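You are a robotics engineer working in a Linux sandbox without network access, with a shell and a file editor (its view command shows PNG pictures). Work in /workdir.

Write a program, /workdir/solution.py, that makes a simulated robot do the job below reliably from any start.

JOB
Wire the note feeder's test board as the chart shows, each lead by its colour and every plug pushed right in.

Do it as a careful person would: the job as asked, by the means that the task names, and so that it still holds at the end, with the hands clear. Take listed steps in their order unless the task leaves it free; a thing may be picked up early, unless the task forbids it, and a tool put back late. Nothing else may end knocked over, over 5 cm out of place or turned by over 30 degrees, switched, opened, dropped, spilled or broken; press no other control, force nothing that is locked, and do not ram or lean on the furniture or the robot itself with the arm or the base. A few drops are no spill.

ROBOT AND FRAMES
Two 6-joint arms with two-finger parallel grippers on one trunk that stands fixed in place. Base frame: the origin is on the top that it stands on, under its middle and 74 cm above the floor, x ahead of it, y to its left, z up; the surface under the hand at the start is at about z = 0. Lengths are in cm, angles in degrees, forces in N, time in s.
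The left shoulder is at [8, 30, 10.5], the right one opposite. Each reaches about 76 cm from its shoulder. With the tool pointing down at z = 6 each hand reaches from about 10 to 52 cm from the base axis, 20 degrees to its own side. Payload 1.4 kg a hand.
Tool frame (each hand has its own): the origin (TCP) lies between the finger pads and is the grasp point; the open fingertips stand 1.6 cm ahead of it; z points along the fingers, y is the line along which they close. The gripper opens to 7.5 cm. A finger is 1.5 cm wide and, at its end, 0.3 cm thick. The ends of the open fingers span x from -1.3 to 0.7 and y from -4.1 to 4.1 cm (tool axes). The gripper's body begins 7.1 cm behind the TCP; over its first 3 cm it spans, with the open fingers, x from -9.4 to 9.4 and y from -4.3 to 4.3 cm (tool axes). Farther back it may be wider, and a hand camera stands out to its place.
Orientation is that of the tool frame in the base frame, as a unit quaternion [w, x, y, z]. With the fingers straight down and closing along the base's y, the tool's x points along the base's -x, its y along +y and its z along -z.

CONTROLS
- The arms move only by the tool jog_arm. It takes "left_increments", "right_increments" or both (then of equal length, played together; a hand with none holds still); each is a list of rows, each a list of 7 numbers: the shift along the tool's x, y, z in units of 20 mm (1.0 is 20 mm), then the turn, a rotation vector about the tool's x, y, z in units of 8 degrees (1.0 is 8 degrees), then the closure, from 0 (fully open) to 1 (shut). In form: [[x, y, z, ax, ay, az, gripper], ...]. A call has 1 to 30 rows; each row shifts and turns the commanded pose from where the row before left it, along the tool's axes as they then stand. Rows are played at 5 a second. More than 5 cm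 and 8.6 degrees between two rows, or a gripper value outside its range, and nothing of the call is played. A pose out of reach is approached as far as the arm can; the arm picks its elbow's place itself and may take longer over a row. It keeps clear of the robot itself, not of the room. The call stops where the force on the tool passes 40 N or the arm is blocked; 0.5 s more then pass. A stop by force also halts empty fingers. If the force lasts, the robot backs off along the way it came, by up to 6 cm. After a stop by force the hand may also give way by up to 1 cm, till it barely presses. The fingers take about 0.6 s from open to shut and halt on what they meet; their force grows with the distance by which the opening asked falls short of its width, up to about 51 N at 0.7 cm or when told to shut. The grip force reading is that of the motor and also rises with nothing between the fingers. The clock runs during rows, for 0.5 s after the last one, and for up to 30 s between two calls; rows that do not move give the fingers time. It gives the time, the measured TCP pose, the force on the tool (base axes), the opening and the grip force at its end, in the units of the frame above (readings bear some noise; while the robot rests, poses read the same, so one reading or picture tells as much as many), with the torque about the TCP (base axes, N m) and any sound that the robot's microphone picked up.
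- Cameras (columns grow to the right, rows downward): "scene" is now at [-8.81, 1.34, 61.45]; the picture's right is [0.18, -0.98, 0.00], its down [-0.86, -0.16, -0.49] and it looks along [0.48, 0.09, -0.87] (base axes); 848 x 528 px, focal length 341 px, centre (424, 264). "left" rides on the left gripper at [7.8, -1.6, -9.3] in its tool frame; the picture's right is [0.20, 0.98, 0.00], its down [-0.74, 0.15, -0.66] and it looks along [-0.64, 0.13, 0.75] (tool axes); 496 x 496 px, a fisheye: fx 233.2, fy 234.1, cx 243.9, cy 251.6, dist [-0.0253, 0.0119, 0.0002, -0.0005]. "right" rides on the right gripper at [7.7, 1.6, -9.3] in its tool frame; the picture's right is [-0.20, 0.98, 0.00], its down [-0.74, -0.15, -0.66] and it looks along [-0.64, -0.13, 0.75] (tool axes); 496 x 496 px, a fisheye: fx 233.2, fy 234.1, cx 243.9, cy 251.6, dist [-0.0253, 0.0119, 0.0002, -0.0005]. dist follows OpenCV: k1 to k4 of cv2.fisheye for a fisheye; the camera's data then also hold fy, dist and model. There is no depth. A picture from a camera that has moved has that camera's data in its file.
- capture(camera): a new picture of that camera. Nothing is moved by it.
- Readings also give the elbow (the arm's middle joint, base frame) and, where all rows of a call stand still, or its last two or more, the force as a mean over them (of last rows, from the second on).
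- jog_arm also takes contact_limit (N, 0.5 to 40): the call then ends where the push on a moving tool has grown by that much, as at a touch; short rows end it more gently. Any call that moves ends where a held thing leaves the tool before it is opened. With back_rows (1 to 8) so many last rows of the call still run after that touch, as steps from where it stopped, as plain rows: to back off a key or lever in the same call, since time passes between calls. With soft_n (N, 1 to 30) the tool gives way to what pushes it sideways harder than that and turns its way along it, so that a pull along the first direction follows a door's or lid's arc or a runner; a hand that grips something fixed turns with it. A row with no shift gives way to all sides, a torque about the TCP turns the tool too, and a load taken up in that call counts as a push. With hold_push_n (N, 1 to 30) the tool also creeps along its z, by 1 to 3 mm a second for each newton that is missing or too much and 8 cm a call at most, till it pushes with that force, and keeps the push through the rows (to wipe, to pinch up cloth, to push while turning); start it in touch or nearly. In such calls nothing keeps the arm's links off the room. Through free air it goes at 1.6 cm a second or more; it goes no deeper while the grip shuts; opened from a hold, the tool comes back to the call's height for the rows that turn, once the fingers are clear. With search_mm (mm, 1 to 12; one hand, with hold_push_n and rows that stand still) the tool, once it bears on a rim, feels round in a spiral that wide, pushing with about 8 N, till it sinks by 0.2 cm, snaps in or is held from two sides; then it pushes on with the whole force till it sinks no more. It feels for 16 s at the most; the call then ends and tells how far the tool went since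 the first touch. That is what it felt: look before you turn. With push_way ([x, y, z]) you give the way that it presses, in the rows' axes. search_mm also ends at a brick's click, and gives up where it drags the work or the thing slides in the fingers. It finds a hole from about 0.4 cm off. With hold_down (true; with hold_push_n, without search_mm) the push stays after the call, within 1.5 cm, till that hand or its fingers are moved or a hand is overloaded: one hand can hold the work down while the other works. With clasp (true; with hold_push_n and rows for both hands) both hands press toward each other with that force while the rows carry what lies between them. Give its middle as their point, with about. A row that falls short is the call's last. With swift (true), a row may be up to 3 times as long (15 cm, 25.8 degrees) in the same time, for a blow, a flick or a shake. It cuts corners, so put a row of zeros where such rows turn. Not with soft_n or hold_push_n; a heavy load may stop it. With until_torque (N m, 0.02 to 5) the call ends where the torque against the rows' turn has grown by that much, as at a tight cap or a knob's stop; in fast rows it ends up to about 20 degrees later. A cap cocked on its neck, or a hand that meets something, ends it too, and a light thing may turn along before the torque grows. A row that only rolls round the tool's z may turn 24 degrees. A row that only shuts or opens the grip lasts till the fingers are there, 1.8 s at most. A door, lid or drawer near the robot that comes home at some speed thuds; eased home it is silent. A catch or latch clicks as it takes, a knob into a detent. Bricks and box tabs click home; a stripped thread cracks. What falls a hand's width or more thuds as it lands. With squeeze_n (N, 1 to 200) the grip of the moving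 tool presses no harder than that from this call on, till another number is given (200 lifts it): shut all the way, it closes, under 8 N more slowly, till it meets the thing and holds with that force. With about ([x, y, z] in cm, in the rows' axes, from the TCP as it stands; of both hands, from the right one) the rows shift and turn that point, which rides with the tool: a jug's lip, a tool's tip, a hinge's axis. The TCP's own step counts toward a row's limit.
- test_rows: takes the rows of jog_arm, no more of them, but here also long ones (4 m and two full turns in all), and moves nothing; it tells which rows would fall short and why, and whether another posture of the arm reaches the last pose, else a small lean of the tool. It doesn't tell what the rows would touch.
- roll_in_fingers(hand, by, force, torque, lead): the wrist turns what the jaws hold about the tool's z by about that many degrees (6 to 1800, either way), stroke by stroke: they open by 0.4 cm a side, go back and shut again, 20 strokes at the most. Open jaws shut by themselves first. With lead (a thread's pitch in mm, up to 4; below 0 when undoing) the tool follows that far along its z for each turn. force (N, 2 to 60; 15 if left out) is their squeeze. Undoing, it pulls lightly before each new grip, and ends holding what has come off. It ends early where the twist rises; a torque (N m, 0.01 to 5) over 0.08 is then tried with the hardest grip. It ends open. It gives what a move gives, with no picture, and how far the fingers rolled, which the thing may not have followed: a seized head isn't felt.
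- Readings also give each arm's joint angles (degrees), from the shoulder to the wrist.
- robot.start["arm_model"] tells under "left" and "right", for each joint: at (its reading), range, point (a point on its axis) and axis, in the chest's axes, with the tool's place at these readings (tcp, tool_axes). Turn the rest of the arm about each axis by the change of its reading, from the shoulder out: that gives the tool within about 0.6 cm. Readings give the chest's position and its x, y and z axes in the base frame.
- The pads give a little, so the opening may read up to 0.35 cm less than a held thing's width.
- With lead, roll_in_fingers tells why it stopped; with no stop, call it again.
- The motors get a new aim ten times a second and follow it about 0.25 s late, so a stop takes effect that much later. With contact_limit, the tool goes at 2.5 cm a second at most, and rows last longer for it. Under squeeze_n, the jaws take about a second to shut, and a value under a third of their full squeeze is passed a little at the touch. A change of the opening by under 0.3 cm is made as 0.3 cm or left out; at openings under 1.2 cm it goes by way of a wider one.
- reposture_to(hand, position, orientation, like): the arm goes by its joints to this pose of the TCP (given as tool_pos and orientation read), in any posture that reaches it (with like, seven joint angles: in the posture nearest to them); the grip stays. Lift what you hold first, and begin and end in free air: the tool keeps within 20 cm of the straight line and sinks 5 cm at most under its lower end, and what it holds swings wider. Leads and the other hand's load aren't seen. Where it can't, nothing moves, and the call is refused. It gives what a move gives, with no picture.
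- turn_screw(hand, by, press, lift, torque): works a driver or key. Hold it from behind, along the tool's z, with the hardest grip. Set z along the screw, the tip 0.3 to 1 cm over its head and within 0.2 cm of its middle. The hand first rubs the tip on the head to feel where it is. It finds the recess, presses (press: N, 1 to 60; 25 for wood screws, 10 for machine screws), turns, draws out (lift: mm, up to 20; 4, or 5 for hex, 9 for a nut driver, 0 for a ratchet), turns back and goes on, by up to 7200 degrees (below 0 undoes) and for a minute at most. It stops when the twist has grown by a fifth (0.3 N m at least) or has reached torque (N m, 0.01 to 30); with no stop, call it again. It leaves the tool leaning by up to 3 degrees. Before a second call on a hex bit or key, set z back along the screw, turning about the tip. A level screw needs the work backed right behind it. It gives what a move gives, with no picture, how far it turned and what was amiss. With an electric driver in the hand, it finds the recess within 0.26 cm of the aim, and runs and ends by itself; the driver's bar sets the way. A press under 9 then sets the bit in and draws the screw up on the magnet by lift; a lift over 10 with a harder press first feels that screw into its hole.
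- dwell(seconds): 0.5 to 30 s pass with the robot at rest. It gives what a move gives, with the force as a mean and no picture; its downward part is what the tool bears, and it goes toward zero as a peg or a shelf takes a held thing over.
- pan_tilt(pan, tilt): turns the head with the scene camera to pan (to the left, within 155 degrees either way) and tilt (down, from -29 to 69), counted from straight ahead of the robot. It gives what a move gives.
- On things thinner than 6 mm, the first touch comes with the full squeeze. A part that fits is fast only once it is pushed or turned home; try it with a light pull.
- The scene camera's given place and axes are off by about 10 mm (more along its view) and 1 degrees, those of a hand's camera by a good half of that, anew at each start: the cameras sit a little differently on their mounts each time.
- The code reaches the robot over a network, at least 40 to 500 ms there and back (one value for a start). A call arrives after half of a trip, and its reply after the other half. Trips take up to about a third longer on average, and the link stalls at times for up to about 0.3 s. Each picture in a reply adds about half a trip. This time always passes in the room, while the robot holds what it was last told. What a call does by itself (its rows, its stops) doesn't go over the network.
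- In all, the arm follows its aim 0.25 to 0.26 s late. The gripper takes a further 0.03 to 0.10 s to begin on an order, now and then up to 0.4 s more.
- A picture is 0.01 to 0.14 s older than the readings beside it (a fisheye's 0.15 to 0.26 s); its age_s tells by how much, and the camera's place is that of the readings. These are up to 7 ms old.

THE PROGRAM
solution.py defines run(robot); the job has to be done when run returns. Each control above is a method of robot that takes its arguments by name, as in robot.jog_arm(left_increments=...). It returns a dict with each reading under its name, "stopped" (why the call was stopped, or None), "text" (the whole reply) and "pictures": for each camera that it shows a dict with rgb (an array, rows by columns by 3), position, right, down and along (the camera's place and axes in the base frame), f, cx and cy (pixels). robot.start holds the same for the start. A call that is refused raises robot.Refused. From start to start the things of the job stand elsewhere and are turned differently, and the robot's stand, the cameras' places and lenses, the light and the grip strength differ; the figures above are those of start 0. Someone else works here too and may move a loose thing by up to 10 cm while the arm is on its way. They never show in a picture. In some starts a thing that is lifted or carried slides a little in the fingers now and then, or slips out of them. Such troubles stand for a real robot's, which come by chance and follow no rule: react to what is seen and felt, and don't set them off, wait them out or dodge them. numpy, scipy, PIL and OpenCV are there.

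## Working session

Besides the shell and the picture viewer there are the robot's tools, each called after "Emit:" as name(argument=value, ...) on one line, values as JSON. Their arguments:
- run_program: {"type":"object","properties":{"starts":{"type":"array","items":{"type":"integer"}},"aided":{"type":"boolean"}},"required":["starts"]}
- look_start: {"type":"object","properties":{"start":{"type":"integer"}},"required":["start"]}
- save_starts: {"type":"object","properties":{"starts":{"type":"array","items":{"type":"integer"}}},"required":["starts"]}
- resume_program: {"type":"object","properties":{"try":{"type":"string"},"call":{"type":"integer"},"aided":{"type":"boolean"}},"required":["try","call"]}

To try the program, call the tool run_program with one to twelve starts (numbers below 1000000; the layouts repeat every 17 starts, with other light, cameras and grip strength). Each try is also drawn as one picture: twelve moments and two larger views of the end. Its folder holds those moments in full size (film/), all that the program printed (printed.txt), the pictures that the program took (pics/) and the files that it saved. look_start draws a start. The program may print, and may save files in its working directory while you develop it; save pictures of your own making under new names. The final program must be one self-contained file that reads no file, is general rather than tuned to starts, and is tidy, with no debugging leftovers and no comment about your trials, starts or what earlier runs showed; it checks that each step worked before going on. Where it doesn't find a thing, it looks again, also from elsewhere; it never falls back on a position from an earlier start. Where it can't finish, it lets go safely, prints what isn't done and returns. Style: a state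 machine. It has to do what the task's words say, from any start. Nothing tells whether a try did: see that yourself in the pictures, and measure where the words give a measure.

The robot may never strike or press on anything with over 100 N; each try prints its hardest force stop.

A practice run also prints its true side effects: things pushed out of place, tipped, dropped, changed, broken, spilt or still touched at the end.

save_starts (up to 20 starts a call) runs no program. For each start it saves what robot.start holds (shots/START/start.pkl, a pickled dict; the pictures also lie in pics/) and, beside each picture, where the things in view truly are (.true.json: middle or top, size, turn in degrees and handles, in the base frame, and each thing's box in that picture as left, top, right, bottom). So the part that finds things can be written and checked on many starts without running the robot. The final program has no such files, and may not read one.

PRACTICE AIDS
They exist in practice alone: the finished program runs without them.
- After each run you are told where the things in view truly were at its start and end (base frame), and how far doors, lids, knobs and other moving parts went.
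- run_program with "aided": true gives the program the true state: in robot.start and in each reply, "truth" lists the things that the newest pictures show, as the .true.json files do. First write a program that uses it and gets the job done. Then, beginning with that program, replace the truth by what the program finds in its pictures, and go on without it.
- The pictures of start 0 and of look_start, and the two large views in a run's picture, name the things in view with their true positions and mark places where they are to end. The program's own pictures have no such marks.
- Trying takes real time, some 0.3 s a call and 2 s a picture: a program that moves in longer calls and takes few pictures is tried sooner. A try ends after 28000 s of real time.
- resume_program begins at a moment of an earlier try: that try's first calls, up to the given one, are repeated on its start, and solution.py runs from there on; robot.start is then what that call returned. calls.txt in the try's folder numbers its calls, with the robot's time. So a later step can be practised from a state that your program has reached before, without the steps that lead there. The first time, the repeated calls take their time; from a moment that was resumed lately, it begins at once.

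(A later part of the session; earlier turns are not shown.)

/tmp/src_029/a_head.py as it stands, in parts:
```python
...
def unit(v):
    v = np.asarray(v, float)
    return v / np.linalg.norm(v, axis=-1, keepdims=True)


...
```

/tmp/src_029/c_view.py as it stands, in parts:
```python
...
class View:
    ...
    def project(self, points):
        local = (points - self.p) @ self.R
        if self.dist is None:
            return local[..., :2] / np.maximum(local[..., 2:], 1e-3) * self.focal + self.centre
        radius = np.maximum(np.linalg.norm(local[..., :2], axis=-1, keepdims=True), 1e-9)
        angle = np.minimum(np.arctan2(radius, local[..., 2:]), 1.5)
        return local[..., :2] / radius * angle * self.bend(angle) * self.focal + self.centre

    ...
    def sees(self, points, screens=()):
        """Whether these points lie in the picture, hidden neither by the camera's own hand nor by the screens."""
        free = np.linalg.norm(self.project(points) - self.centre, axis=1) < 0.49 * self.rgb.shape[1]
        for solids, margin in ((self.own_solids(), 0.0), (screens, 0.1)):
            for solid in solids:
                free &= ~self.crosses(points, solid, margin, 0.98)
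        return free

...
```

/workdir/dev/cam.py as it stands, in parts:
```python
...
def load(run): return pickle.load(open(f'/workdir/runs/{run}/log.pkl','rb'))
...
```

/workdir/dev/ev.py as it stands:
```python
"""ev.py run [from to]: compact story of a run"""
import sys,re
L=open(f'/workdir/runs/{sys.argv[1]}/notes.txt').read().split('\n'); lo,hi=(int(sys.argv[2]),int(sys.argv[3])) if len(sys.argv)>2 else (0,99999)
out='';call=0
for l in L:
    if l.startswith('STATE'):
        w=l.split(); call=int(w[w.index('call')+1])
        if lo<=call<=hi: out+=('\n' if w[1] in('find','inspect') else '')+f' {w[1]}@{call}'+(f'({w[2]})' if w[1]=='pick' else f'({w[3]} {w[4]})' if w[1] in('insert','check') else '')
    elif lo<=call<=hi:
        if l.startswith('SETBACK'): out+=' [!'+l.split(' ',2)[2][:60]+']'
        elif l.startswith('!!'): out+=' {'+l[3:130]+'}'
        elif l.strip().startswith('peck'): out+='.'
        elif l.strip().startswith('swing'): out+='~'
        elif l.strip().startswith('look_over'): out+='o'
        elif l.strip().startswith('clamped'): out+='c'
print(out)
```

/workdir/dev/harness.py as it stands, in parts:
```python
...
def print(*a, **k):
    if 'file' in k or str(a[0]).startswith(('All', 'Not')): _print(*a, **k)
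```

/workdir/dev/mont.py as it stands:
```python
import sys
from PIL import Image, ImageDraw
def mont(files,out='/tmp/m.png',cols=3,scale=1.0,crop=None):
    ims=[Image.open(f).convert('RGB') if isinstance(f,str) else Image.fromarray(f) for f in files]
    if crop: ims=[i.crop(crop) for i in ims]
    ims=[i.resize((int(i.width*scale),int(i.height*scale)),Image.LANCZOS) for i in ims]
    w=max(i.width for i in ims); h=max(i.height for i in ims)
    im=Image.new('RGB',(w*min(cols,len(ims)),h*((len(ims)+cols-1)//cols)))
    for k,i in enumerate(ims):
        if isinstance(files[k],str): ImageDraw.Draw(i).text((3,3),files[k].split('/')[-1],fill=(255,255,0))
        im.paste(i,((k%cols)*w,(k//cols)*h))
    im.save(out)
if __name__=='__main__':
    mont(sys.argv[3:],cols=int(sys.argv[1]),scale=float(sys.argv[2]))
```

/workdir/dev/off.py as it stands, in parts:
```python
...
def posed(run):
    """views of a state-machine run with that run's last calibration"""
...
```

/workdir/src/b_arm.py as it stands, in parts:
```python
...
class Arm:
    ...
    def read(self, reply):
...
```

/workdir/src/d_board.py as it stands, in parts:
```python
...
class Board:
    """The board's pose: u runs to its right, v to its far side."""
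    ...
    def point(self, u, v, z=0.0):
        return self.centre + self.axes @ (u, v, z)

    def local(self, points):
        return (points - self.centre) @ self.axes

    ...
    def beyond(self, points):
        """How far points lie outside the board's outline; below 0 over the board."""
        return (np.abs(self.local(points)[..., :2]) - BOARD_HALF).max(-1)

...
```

```bash
cd /workdir && grep -l reposture runs/*/calls.txt | head -3; cat > solution.py <<'EOF'
import numpy as np
def run(robot):
    def show(t,r): print(t,r['time'],r['left_tool_pos'],r['left_joint angles'],r['stopped'],[k for k in r if 'reach' in k])
    r=robot.jog_arm(left_increments=[[0,0,-1,0,0,0,0.5]]*4); show('up',r); s=r
    r=robot.reposture_to(hand='left',position=s['left_tool_pos'],orientation=s['left_orientation'],like=s['left_joint angles']); show('rep',r); print(r['text'][:300],r['left_width'])
    r=robot.jog_arm(left_increments=[[0,0,0,0,0,0,0.5]]); show('rest',r)
    r=robot.jog_arm(left_increments=[[0,0,-1,0,0,0,0.5]]*2); show('up4',r)
    r=robot.jog_arm(left_increments=[[0,0,1,0,0,0,0.5]]*2); show('down4',r); s=r
    r=robot.reposture_to(hand='left',position=s['left_tool_pos'],orientation=s['left_orientation'],like=s['left_joint angles']); show('rep',r)
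    r=robot.jog_arm(left_increments=[[0,0,-1,0,0,0,0.5]]*2); show('up4',r)
    r=robot.jog_arm(left_increments=[[0,0,1,0,0,0,0.5]]*2); show('down4',r); s=r
EOF
```

```text
(no output)
```

Emit:
run_program(starts=[0], aided=true)

```text
start 0: the program ran to its end; ended at 7 s after 8 calls; force stops 0; side effects: none; picture: runs/033_start0/film.png
truly, at the start (base frame, cm): red lead middle [20.0, -0.1, 0.3]; red plug middle [28.6, 4.3, 0.6], turned 99.0 degrees; red plug middle [29.8, 0.5, 0.6], turned 79.0 degrees; yellow lead middle [24.0, -5.8, 0.3]; yellow plug middle [33.4, -3.3, 0.6], turned 76.0 degrees; yellow plug middle [33.5, -7.3, 0.6], turned -80.0 degrees; blue lead middle [38.6, 50.1, 0.3]; blue plug middle [38.3, 59.9, 0.6], turned 156.0 degrees; blue plug middle [42.3, 59.1, 0.6], turned -2.0 degrees; black lead middle [18.3, -19.7, 0.3]; black plug middle [25.5, -13.2, 0.6], turned 109.0 degrees; black plug middle [27.6, -16.6, 0.6], turned -48.0 degrees; wiring chart middle [54.0, 24.4, 13.3], turned -91.0 degrees; test board middle [24.2, 28.9, 3.0], turned -91.0 degrees
truly, at the end (base frame, cm): red lead middle [20.0, -0.1, 0.3]; red plug middle [28.6, 4.3, 0.6], turned 99.0 degrees; red plug middle [29.8, 0.5, 0.6], turned 79.0 degrees; yellow lead middle [24.0, -5.8, 0.3]; yellow plug middle [33.4, -3.3, 0.6], turned 76.0 degrees; yellow plug middle [33.5, -7.3, 0.6], turned -80.0 degrees; blue lead middle [38.6, 50.1, 0.3]; blue plug middle [38.3, 59.9, 0.6], turned 156.0 degrees; blue plug middle [42.3, 59.1, 0.6], turned -2.0 degrees; black lead middle [18.3, -19.7, 0.3]; black plug middle [25.5, -13.2, 0.6], turned 109.0 degrees; black plug middle [27.6, -16.6, 0.6], turned -48.0 degrees; wiring chart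 middle [54.0, 24.4, 13.3], turned -91.0 degrees; test board middle [24.2, 28.9, 3.0], turned -91.0 degrees
up 1.0 [39.66, 29.39, 15.13] [0.7, 25.3, 0.0, 67.6, 87.1, 89.4, 0.6] None ['left hand out of reach, approached as far as the arm can']
rep 1.8 [39.72, 29.33, 15.15] [0.8, 25.3, 0.0, 67.5, 87.0, 89.4, 0.6] None []
time: 1.8
left_tool_pos: [39.72, 29.33, 15.15]
left_orientation: [0.002, 0.002, 1.0, -0.005]
left_force: [-1.8, 0.8, -0.5]
left_ft_torque: [-0.01, -0.02, -0.05]
left_width: 3.79
left_grasp_force: 0.0
left_joint angles: [0.8, 25.3, 0.0, 67.5, 87.0, 89.4, 0.6]
left_elbow: [19.29, 29.81, 34.41]
right_t 3.79
rest 2.6 [39.72, 29.38, 15.15] [0.7, 25.3, 0.0, 67.5, 87.0, 89.4, 0.6] None []
up4 3.4 [39.65, 29.41, 15.19] [0.7, 25.3, 0.0, 67.4, 87.3, 89.4, 0.6] None ['left hand out of reach, approached as far as the arm can']
down4 4.4 [39.57, 29.45, 11.22] [0.6, 25.0, 0.0, 77.2, 78.7, 89.4, 0.6] None []
rep 5.2 [39.51, 29.45, 11.13] [0.6, 25.1, 0.0, 77.2, 78.9, 89.4, 0.6] None []
up4 6.2 [39.71, 29.46, 15.03] [0.6, 25.5, 0.0, 67.4, 87.2, 89.4, 0.6] None ['left hand out of reach, approached as far as the arm can']
down4 7.3 [39.67, 29.42, 11.19] [0.6, 25.4, 0.0, 76.6, 79.1, 89.4, 0.6] None []
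```

```bash
cd /workdir && cat > dev/t50.py <<'EOF'
exec(open('/workdir/dev/off.py').read())
ims=[]
for n in range(17):
    st=pickle.load(open(f'/workdir/shots/{n}/start.pkl','rb')); T=[]
    for f in glob.glob(f'/workdir/shots/{n}/pics/*.true.json'):
        d=json.load(open(f)); T+=d if isinstance(d,list) else d.get('things',d.get('truth',[]))
    seen={}
    for t in T: seen[(t['name'],tuple(t['centre']))]=t
    T=list(seen.values()); b=[t for t in T if 'board' in t['name']][0]; B=Board(*b['centre'][:2],b['yaw'])
    out=[]
    for col in ('blue','red'):
        P=[B.local(np.array(t['centre']))[:2] for t in T if t['name']==col+' plug']; M=[B.local(np.array(t['centre']))[:2] for t in T if t['name']==col+' lead']
        if len(P)==2 and M:
            m=np.mean(P,0); d=unit(M[0]-m); out.append('%s plugs (%.0f,%.0f) (%.0f,%.0f) end (%.0f,%.0f)'%(col,*P[0],*P[1],*(m+14.8*d)))
    print(n,'base (%.0f,%.0f)'%tuple(B.local(np.array([8,30,0.]))[:2]),' | '.join(out))
print([t for t in T if 'lead' in t['name']][0])
EOF
python3 dev/t50.py; python3 dev/pv.py 031_start5 556-571 -m left -c 4 -s 0.8
```

```text
0 base (-1,-16) blue plugs (-31,14) (-31,18) end (-16,13) | red plugs (25,5) (28,6) end (31,-9)
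1 base (7,-20) blue plugs (-29,-2) (-28,2) end (-15,-4) | red plugs (21,12) (24,12) end (25,-2)
2 base (5,-22) blue plugs (-38,9) (-37,12) end (-24,5) | red plugs (23,11) (27,11) end (25,-4)
3 base (1,-23) blue plugs (-32,11) (-31,15) end (-18,9) | red plugs (23,4) (27,5) end (27,-10)
4 base (4,-23) blue plugs (-38,5) (-41,8) end (-28,17) | red plugs (23,7) (27,8) end (26,-7)
5 base (4,-17) blue plugs (-27,8) (-28,11) end (-13,14) | red plugs (24,10) (28,10) end (24,-5)
6 base (-1,-23) blue plugs (-39,11) (-39,15) end (-24,12) | red plugs (23,5) (27,5) end (27,-10)
7 base (5,-24) blue plugs (-25,2) (-26,5) end (-12,10) | red plugs (22,5) (26,7) end (29,-8)
8 base (2,-25) blue plugs (-40,6) (-42,10) end (-27,14) | red plugs (21,7) (25,7) end (25,-8)
9 base (2,-22) blue plugs (-38,9) (-41,12) end (-27,19) | red plugs (21,8) (25,9) end (25,-6)
10 base (5,-23) blue plugs (-32,-6) (-32,-2) end (-17,-3) | red plugs (20,11) (24,12) end (26,-3)
11 base (-8,-21) blue plugs (-25,12) (-25,16) end (-10,13) | red plugs (22,-6) (26,-6) end (25,-21)
12 base (0,-22) blue plugs (-35,0) (-37,4) end (-23,8) | red plugs (22,8) (26,9) end (31,-4)
13 base (-5,-25) blue plugs (-39,12) (-37,16) end (-24,8) | red plugs (23,-1) (27,-2) end (22,-16)
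14 base (-0,-24) blue plugs (-32,1) (-33,5) end (-18,6) | red plugs (21,6) (25,7) end (26,-8)
15 base (-1,-25) blue plugs (-32,8) (-33,12) end (-19,15) | red plugs (22,-2) (26,-3) end (20,-17)
16 base (4,-23) blue plugs (-29,11) (-27,15) end (-16,4) | red plugs (25,3) (29,3) end (29,-12)
{'name': 'red lead', 'centre': [23.3, 5.6, 0.3], 'corners': [[17.7, 7.0, 0.2], [18.1, 3.2, 0.2], [30.7, 4.3, 0.6], [30.3, 8.3, 0.6]], 'top_z': 0.6, 'box': [20, 28, 75, 84]}
[556, 558, 562, 570]
```

View /tmp/m.png

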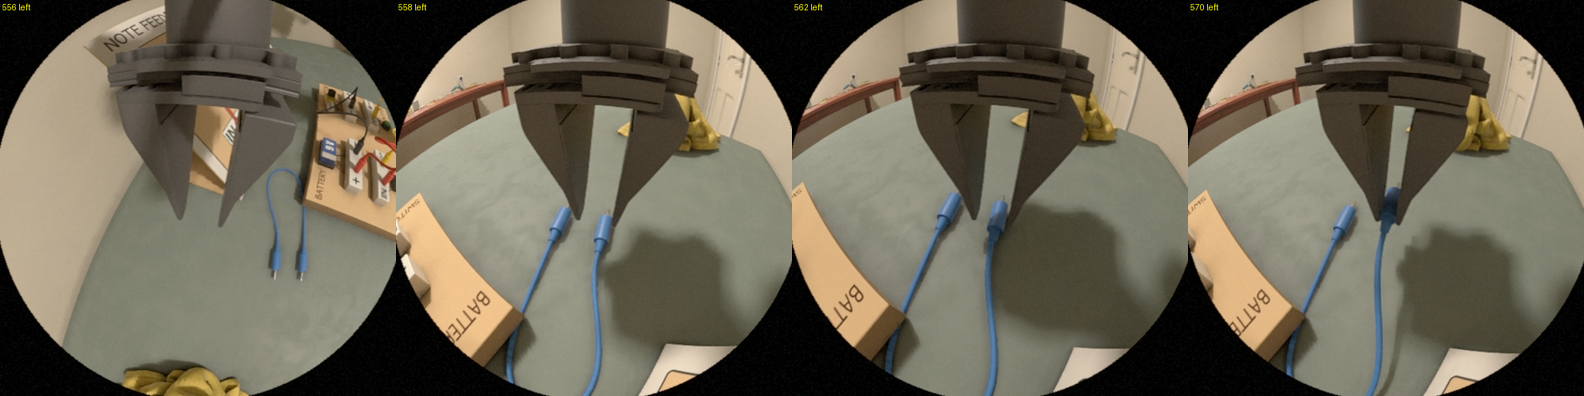

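```bash
cd /workdir && cat > dev/t51.py <<'EOF'
exec(open('/workdir/dev/off.py').read())
ims=[]
for run in ('031_start7','031_start5'):
    A,V,log,B,TB=posed(run); c=[]
    for v in V:
        if v.arm is None or v.call>500: continue
        for k,(u,w) in enumerate(((-18,-10.5),(18,-10.5),(-18,10.5),(18,10.5))):
            P=B.point(u,w,0.3); d=P-v.p; px=v.project(P); out=B.beyond(v.p)
            if out>0 and np.linalg.norm(px-v.centre)<215 and (d@v.R[:,2])>0 and v.sees(P[None])[0]: c.append((out/v.p[2]/np.linalg.norm(d)**0.5,v.call,k,px,v))
    c.sort(key=lambda t:-t[0]); used=set()
    for s,call,k,px,v in c:
        if k in used: continue
        used.add(k); pad=cv2.copyMakeBorder(show(v.rgb,0.55),99,99,99,99,cv2.BORDER_CONSTANT); x,y=px.round().astype(int)+99
        im=np.ascontiguousarray(np.rot90(cv2.resize(pad[y-60:y+60,x-60:x+60],None,fx=3.2,fy=3.2,interpolation=cv2.INTER_CUBIC),2)); cv2.putText(im,f'{call} k{k}',(3,15),0,0.5,(255,255,0)); ims.append(im)
    del A,V,log
mont(ims,cols=4,scale=1,out='/tmp/m.png')
EOF
python3 dev/t51.py; python3 dev/path.py 031_start7 575 585 | cut -c1-200; grep -a 'STATE present blue' runs/031_start7/notes.txt
```

```text
check red leash [-11.    3.    8.4]
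576 -11,-4,19/-91 -10,-5,23/-91 F [-2, -1, -4] [[-11, -3, 6], [-11, 3, 6]] B 0.3 -0.2 0
577 -15,-3,22/-50 -21,-1,21/-13 -28,-1,18/21 -33,-1,16/44 -33,-1,16/44 F [-1, -3, -2] [[-11, -3, 6], [-11, 3, 6]] B 0.3 -0.2 0
578  F [0] [[-11, -3, 6], [-11, 3, 6]] B 0.3 -0.2 0
579 -25,2,8/30 -22,2,6/23 F [3, 2, 0] [[-11, -3, 6], [-11, 3, 6]] B 0.3 -0.2 0
580  F [0] [[-11, -3, 6], [-11, 3, 6]] B 0.3 -0.2 0
581 -23,2,3/24 F [1, -1, 1] [[-11, -3, 6], [-11, 3, 6]] B 0.3 -0.2 0
582 -23,2,4/23 F [0, 0, 2] [[-11, -3, 6], [-11, 3, 6]] B 0.3 -0.2 0
583 -23,2,4/23 F [-2, -2, -1] [[-11, -3, 6], [-11, 3, 6]] B 0.3 -0.2 0
584 -23,2,4/24 F [-3, -1, 0] [[-11, -3, 6], [-11, 3, 6]] B 0.3 -0.2 0
585  F [0] [[-11, -3, 6], [-11, 3, 6]] B 0.3 -0.2 0
STATE present blue SWITCH IN call 592 t 1185.7
STATE present blue MOTOR + call 683 t 1367.9
```

View /tmp/m.png

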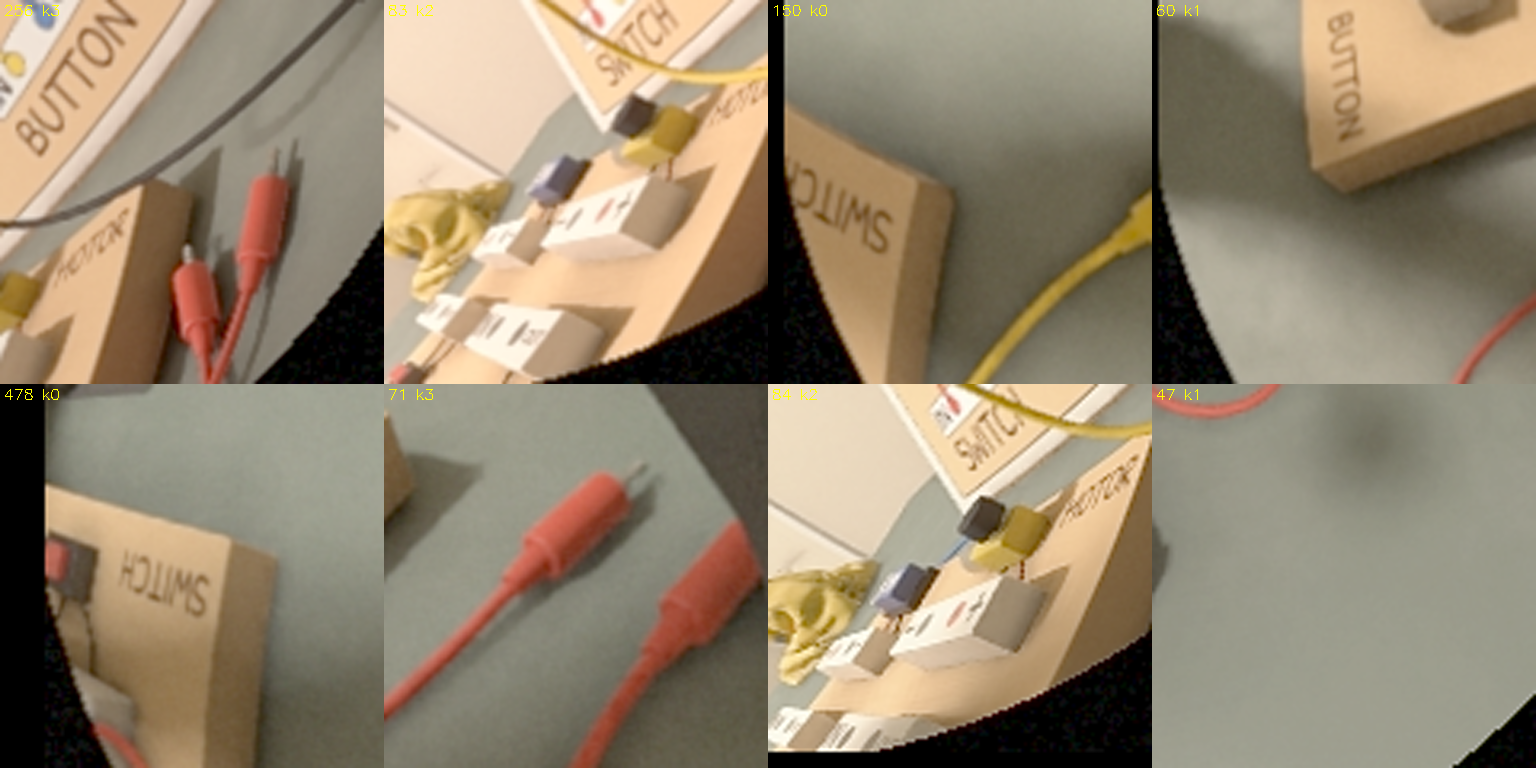

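```bash
cd /workdir && python3 dev/path.py 031_start7 588 597 | cut -c1-200; python3 dev/path.py 031_start4 972 979 | cut -c1-250; python3 dev/path.py 031_start5 872 891 | cut -c1-250
```

```text
pick blue leash None
589 -23,2,2/25 F [0, 0, 3] [[-24, 1, 1], [-26, 5, 1]] B 0.3 -0.2 0
590 -22,3,7/25 F [0, -1, -5] [[-23, 2, 4], [-26, 5, 1]] B 0.4 -0.2 0
591 -22,2,5/24 F [1, -1, -4] [[-23, 2, 4], [-26, 5, 1]] B 0.4 -0.2 0
592  F [0] [[-23, 2, 4], [-26, 5, 1]] B 0.4 -0.2 0
593 -26,7,17/26 -27,7,24/26 F [1, 1, 0] [[-29, 6, 24], [-23, 18, 1]] B 0.0 -0.7 1
594 -30,10,35/33 -27,11,46/36 -15,17,46/19 -2,20,47/2 10,18,47/-13 22,13,48/-30 F [1, 2, -3] [[22, 14, 47], [27, 15, 16]] 
595 31,5,47/-47 31,5,47/-47 31,5,47/-47 F [1, -1, -2] [[31, 6, 47], [36, 4, 16]] 
596 31,5,39/-50 29,4,33/-52 24,4,27/-48 20,3,21/-43 20,3,21/-43 F [2, -1, 2] [[19, 4, 20], [35, 1, 1]] B 0.0 -0.7 1
597 20,1,19/-79 21,1,18/-120 22,2,19/-160 24,2,20/-190 24,2,20/-190 F [0, 0, 1] [[26, 2, 20], [33, 1, 1]] B 0.0 -0.7 1
regrasp blue leash [11.   3.   8.4]
973  F [0, -1, 0] [[10, 6, 6], [25, 6, 24]] B -0.7 2.7 0
974  F [0, 0, 1] [[10, 6, 6], [25, 6, 24]] B -0.7 2.7 0
975  F [1, 0, 0] [[10, 6, 6], [25, 6, 24]] B -0.7 2.7 0
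976 24,4,26/-61 F [0, -1, 0] [[10, 6, 6], [25, 6, 24]] B -0.7 2.7 0
977  F [0] [[10, 6, 6], [25, 6, 24]] B -0.7 2.7 0
978 23,5,31/-54 22,5,28/-42 17,2,27/-43 12,-1,28/-52 F [0, -1, 2] [[10, 5, 6], [11, 0, 25]] B -0.6 2.3 -1
979 12,-1,19/-58 12,-1,14/-60 12,-1,14/-60 F [-1, -1, 1] [[10, 5, 6], [10, 0, 11]] B -0.6 2.3 -1
pick blue leash [11.  -3.   8.4]
873 6,0,7/-110 F [0, 0, 0] [[6, 0, 4], [11, -3, 6]] B -0.2 0.1 0
874 6,0,5/-110 F [4, -2, 6] [[6, 0, 4], [11, -3, 6]] B -0.2 0.1 0
875 6,0,6/-110 F [6, -2, 6] [[6, 0, 4], [11, -3, 6]] B -0.2 0.1 0
876 7,2,10/-109 F [-4, 2, -1] [[6, 1, 8], [11, -3, 6]] B -0.2 0.1 0
877 6,1,10/-110 F [-3, 1, -2] [[6, 1, 8], [11, -3, 6]] B -0.2 0.1 0
878  F [0] [[6, 1, 8], [11, -3, 6]] B -0.2 0.1 0
879 11,1,16/-117 12,-1,27/-118 F [0, 1, -1] [[12, 0, 25], [12, -4, 6]] B 1.6 -0.3 -2
880 14,2,25/-159 18,4,24/-191 19,4,24/-195 F [1, 4, -1] [[17, 4, 22], [12, -4, 6]] B 1.6 -0.3 -2
881 17,3,23/-193 F [1, 3, -1] [[17, 4, 22], [12, -4, 6]] B 1.6 -0.3 -2
882  F [0] [[17, 4, 22], [12, -4, 6]] B 1.6 -0.3 -2
883 17,3,23/-193 F [0, 3, -1] [[17, 4, 22], [12, -4, 6]] B 1.6 -0.3 -2
884  F [0, 3, -1] [[17, 4, 22], [12, -4, 6]] B 1.6 -0.3 -2
885 21,3,24/-198 21,3,24/-198 F [0, 8, -6] [[20, 4, 22], [15, -4, 6]] B 4.6 0.5 -7
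886 20,3,24/-196 F [0, 8, -5] [[20, 4, 22], [15, -4, 6]] B 4.6 0.5 -7
887  F [0] [[20, 4, 22], [15, -4, 6]] B 4.6 0.5 -7
888 20,3,24/-196 F [-1, 8, -6] [[20, 4, 22], [15, -4, 6]] B 4.6 0.5 -7
889  F [-1, 7, -6] [[20, 4, 22], [15, -4, 6]] B 4.6 0.5 -7
890 24,5,16/-174 26,5,6/-145 26,5,6/-145 F [-2, 11, -2] [[27, 5, 10], [17, -4, 6]] B 6.5 0.7 -9
891 27,5,6/-150 27,5,4/-150 F [0, 5, 3] [[28, 5, 3], [17, -4, 6]] B 6.5 0.8 -9
```

```bash
cd /workdir && python3 dev/ev.py 031_start5 620 810 | cut -c1-400; python3 - <<'EOF'
import pickle,numpy as np
log=pickle.load(open('/workdir/runs/031_start5/log.pkl','rb')); last=None
for i in range(680,810):
    T=[t['centre'] for t in log[i][2].get('truth',[]) if t['name']=='blue plug']
    s=sorted(abs(t[2]-5.8)<0.2 for t in T)
    if len(T)==2 and s!=last: print(i,T); last=s
EOF
```

```text
 fetch@621
 find@625oo pick@629(blue) present@639 clamp@640c regrasp@654 approach@670 insert@672(MOTOR +).. seat@677 check@698(MOTOR +)
 find@701oo pick@705(blue) present@717 clamp@718c regrasp@732 approach@748 insert@750(BUTTON OUT).. seat@755 check@786(BUTTON OUT)
 find@789
 inspect@789 check@789(BUTTON OUT)
 find@796
 inspect@796 check@796(BUTTON IN)
 find@798
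 inspect@798 check@798(SWITCH OUT)
 find@803
 inspect@803 check@803(SWITCH IN)
 find@805
 inspect@805 check@805(MOTOR +) [!no plug is seen standing in socket MOTOR +] recover@809
680 [[26.6, 22.4, 5.8], [27.6, 10.0, 0.6]]
749 [[21.2, 27.7, 14.7], [23.3, 20.9, 24.8]]
753 [[21.0, 28.1, 5.7], [21.0, 23.2, 7.2]]
770 [[21.0, 28.1, 5.7], [20.7, 22.3, 5.8]]
786 [[21.5, 27.7, 6.5], [20.7, 22.3, 5.8]]
789 [[21.1, 27.7, 5.8], [20.7, 22.3, 5.8]]
```

```bash
cd /workdir && python3 dev/path.py 031_start5 697 750 | awk '!/^[0-9]+  F/' | cut -c1-220 | sed -n '1,4p;11,16p;24,60p'
```

```text
seat blue leash None
698 9,2,11/-150 F [0, 0, -2] [[11, 3, 6], [23, 4, 1]] B -0.2 0.1 0
699 9,2,10/-149 F [0, -1, -2] [[11, 3, 6], [23, 4, 1]] B -0.2 0.1 0
701 9,3,19/-152 9,2,23/-153 F [-2, -3, -2] [[11, 3, 6], [23, 4, 1]] B -0.2 0.1 0
712 22,4,3/-168 F [0, 2, 0] [[11, 3, 6], [23, 4, 1]] B -0.2 0.1 0
713 22,4,1/-167 F [0, -1, 4] [[11, 3, 6], [23, 4, 1]] B -0.2 0.1 0
714 22,4,2/-168 F [0, -1, 2] [[11, 3, 6], [24, 4, 1]] B -0.2 0.1 0
715 22,4,7/-167 F [1, -3, -1] [[11, 3, 6], [24, 4, 4]] B -0.2 0.1 0
716 22,3,6/-167 F [0, -1, -3] [[11, 3, 6], [24, 4, 4]] B -0.2 0.1 0
718 23,6,13/-177 23,7,22/-182 22,6,25/-183 F [1, 0, 0] [[11, 3, 6], [23, 7, 24]] B -0.2 0.1 0
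742 23,7,24/-55 F [0, 2, 1] [[11, 3, 6], [23, 6, 24]] B -0.2 0.1 0
743 22,7,24/-56 F [0, 2, 1] [[11, 3, 6], [23, 7, 24]] B -0.2 0.1 0
747 22,7,24/-56 F [2, 2, 2] [[11, 3, 6], [23, 6, 24]] B -0.2 0.1 0
749 23,8,28/-48 23,5,26/-35 17,1,25/-31 12,-1,27/-31 F [1, 0, -4] [[5, -2, 15], [12, 0, 25]] B -0.2 0.1 0
750 12,-1,17/-45 11,-3,12/-50 11,-3,12/-50 F [0, -1, 1] [[5, -2, 6], [11, -3, 11]] B -0.2 0.1 0
```

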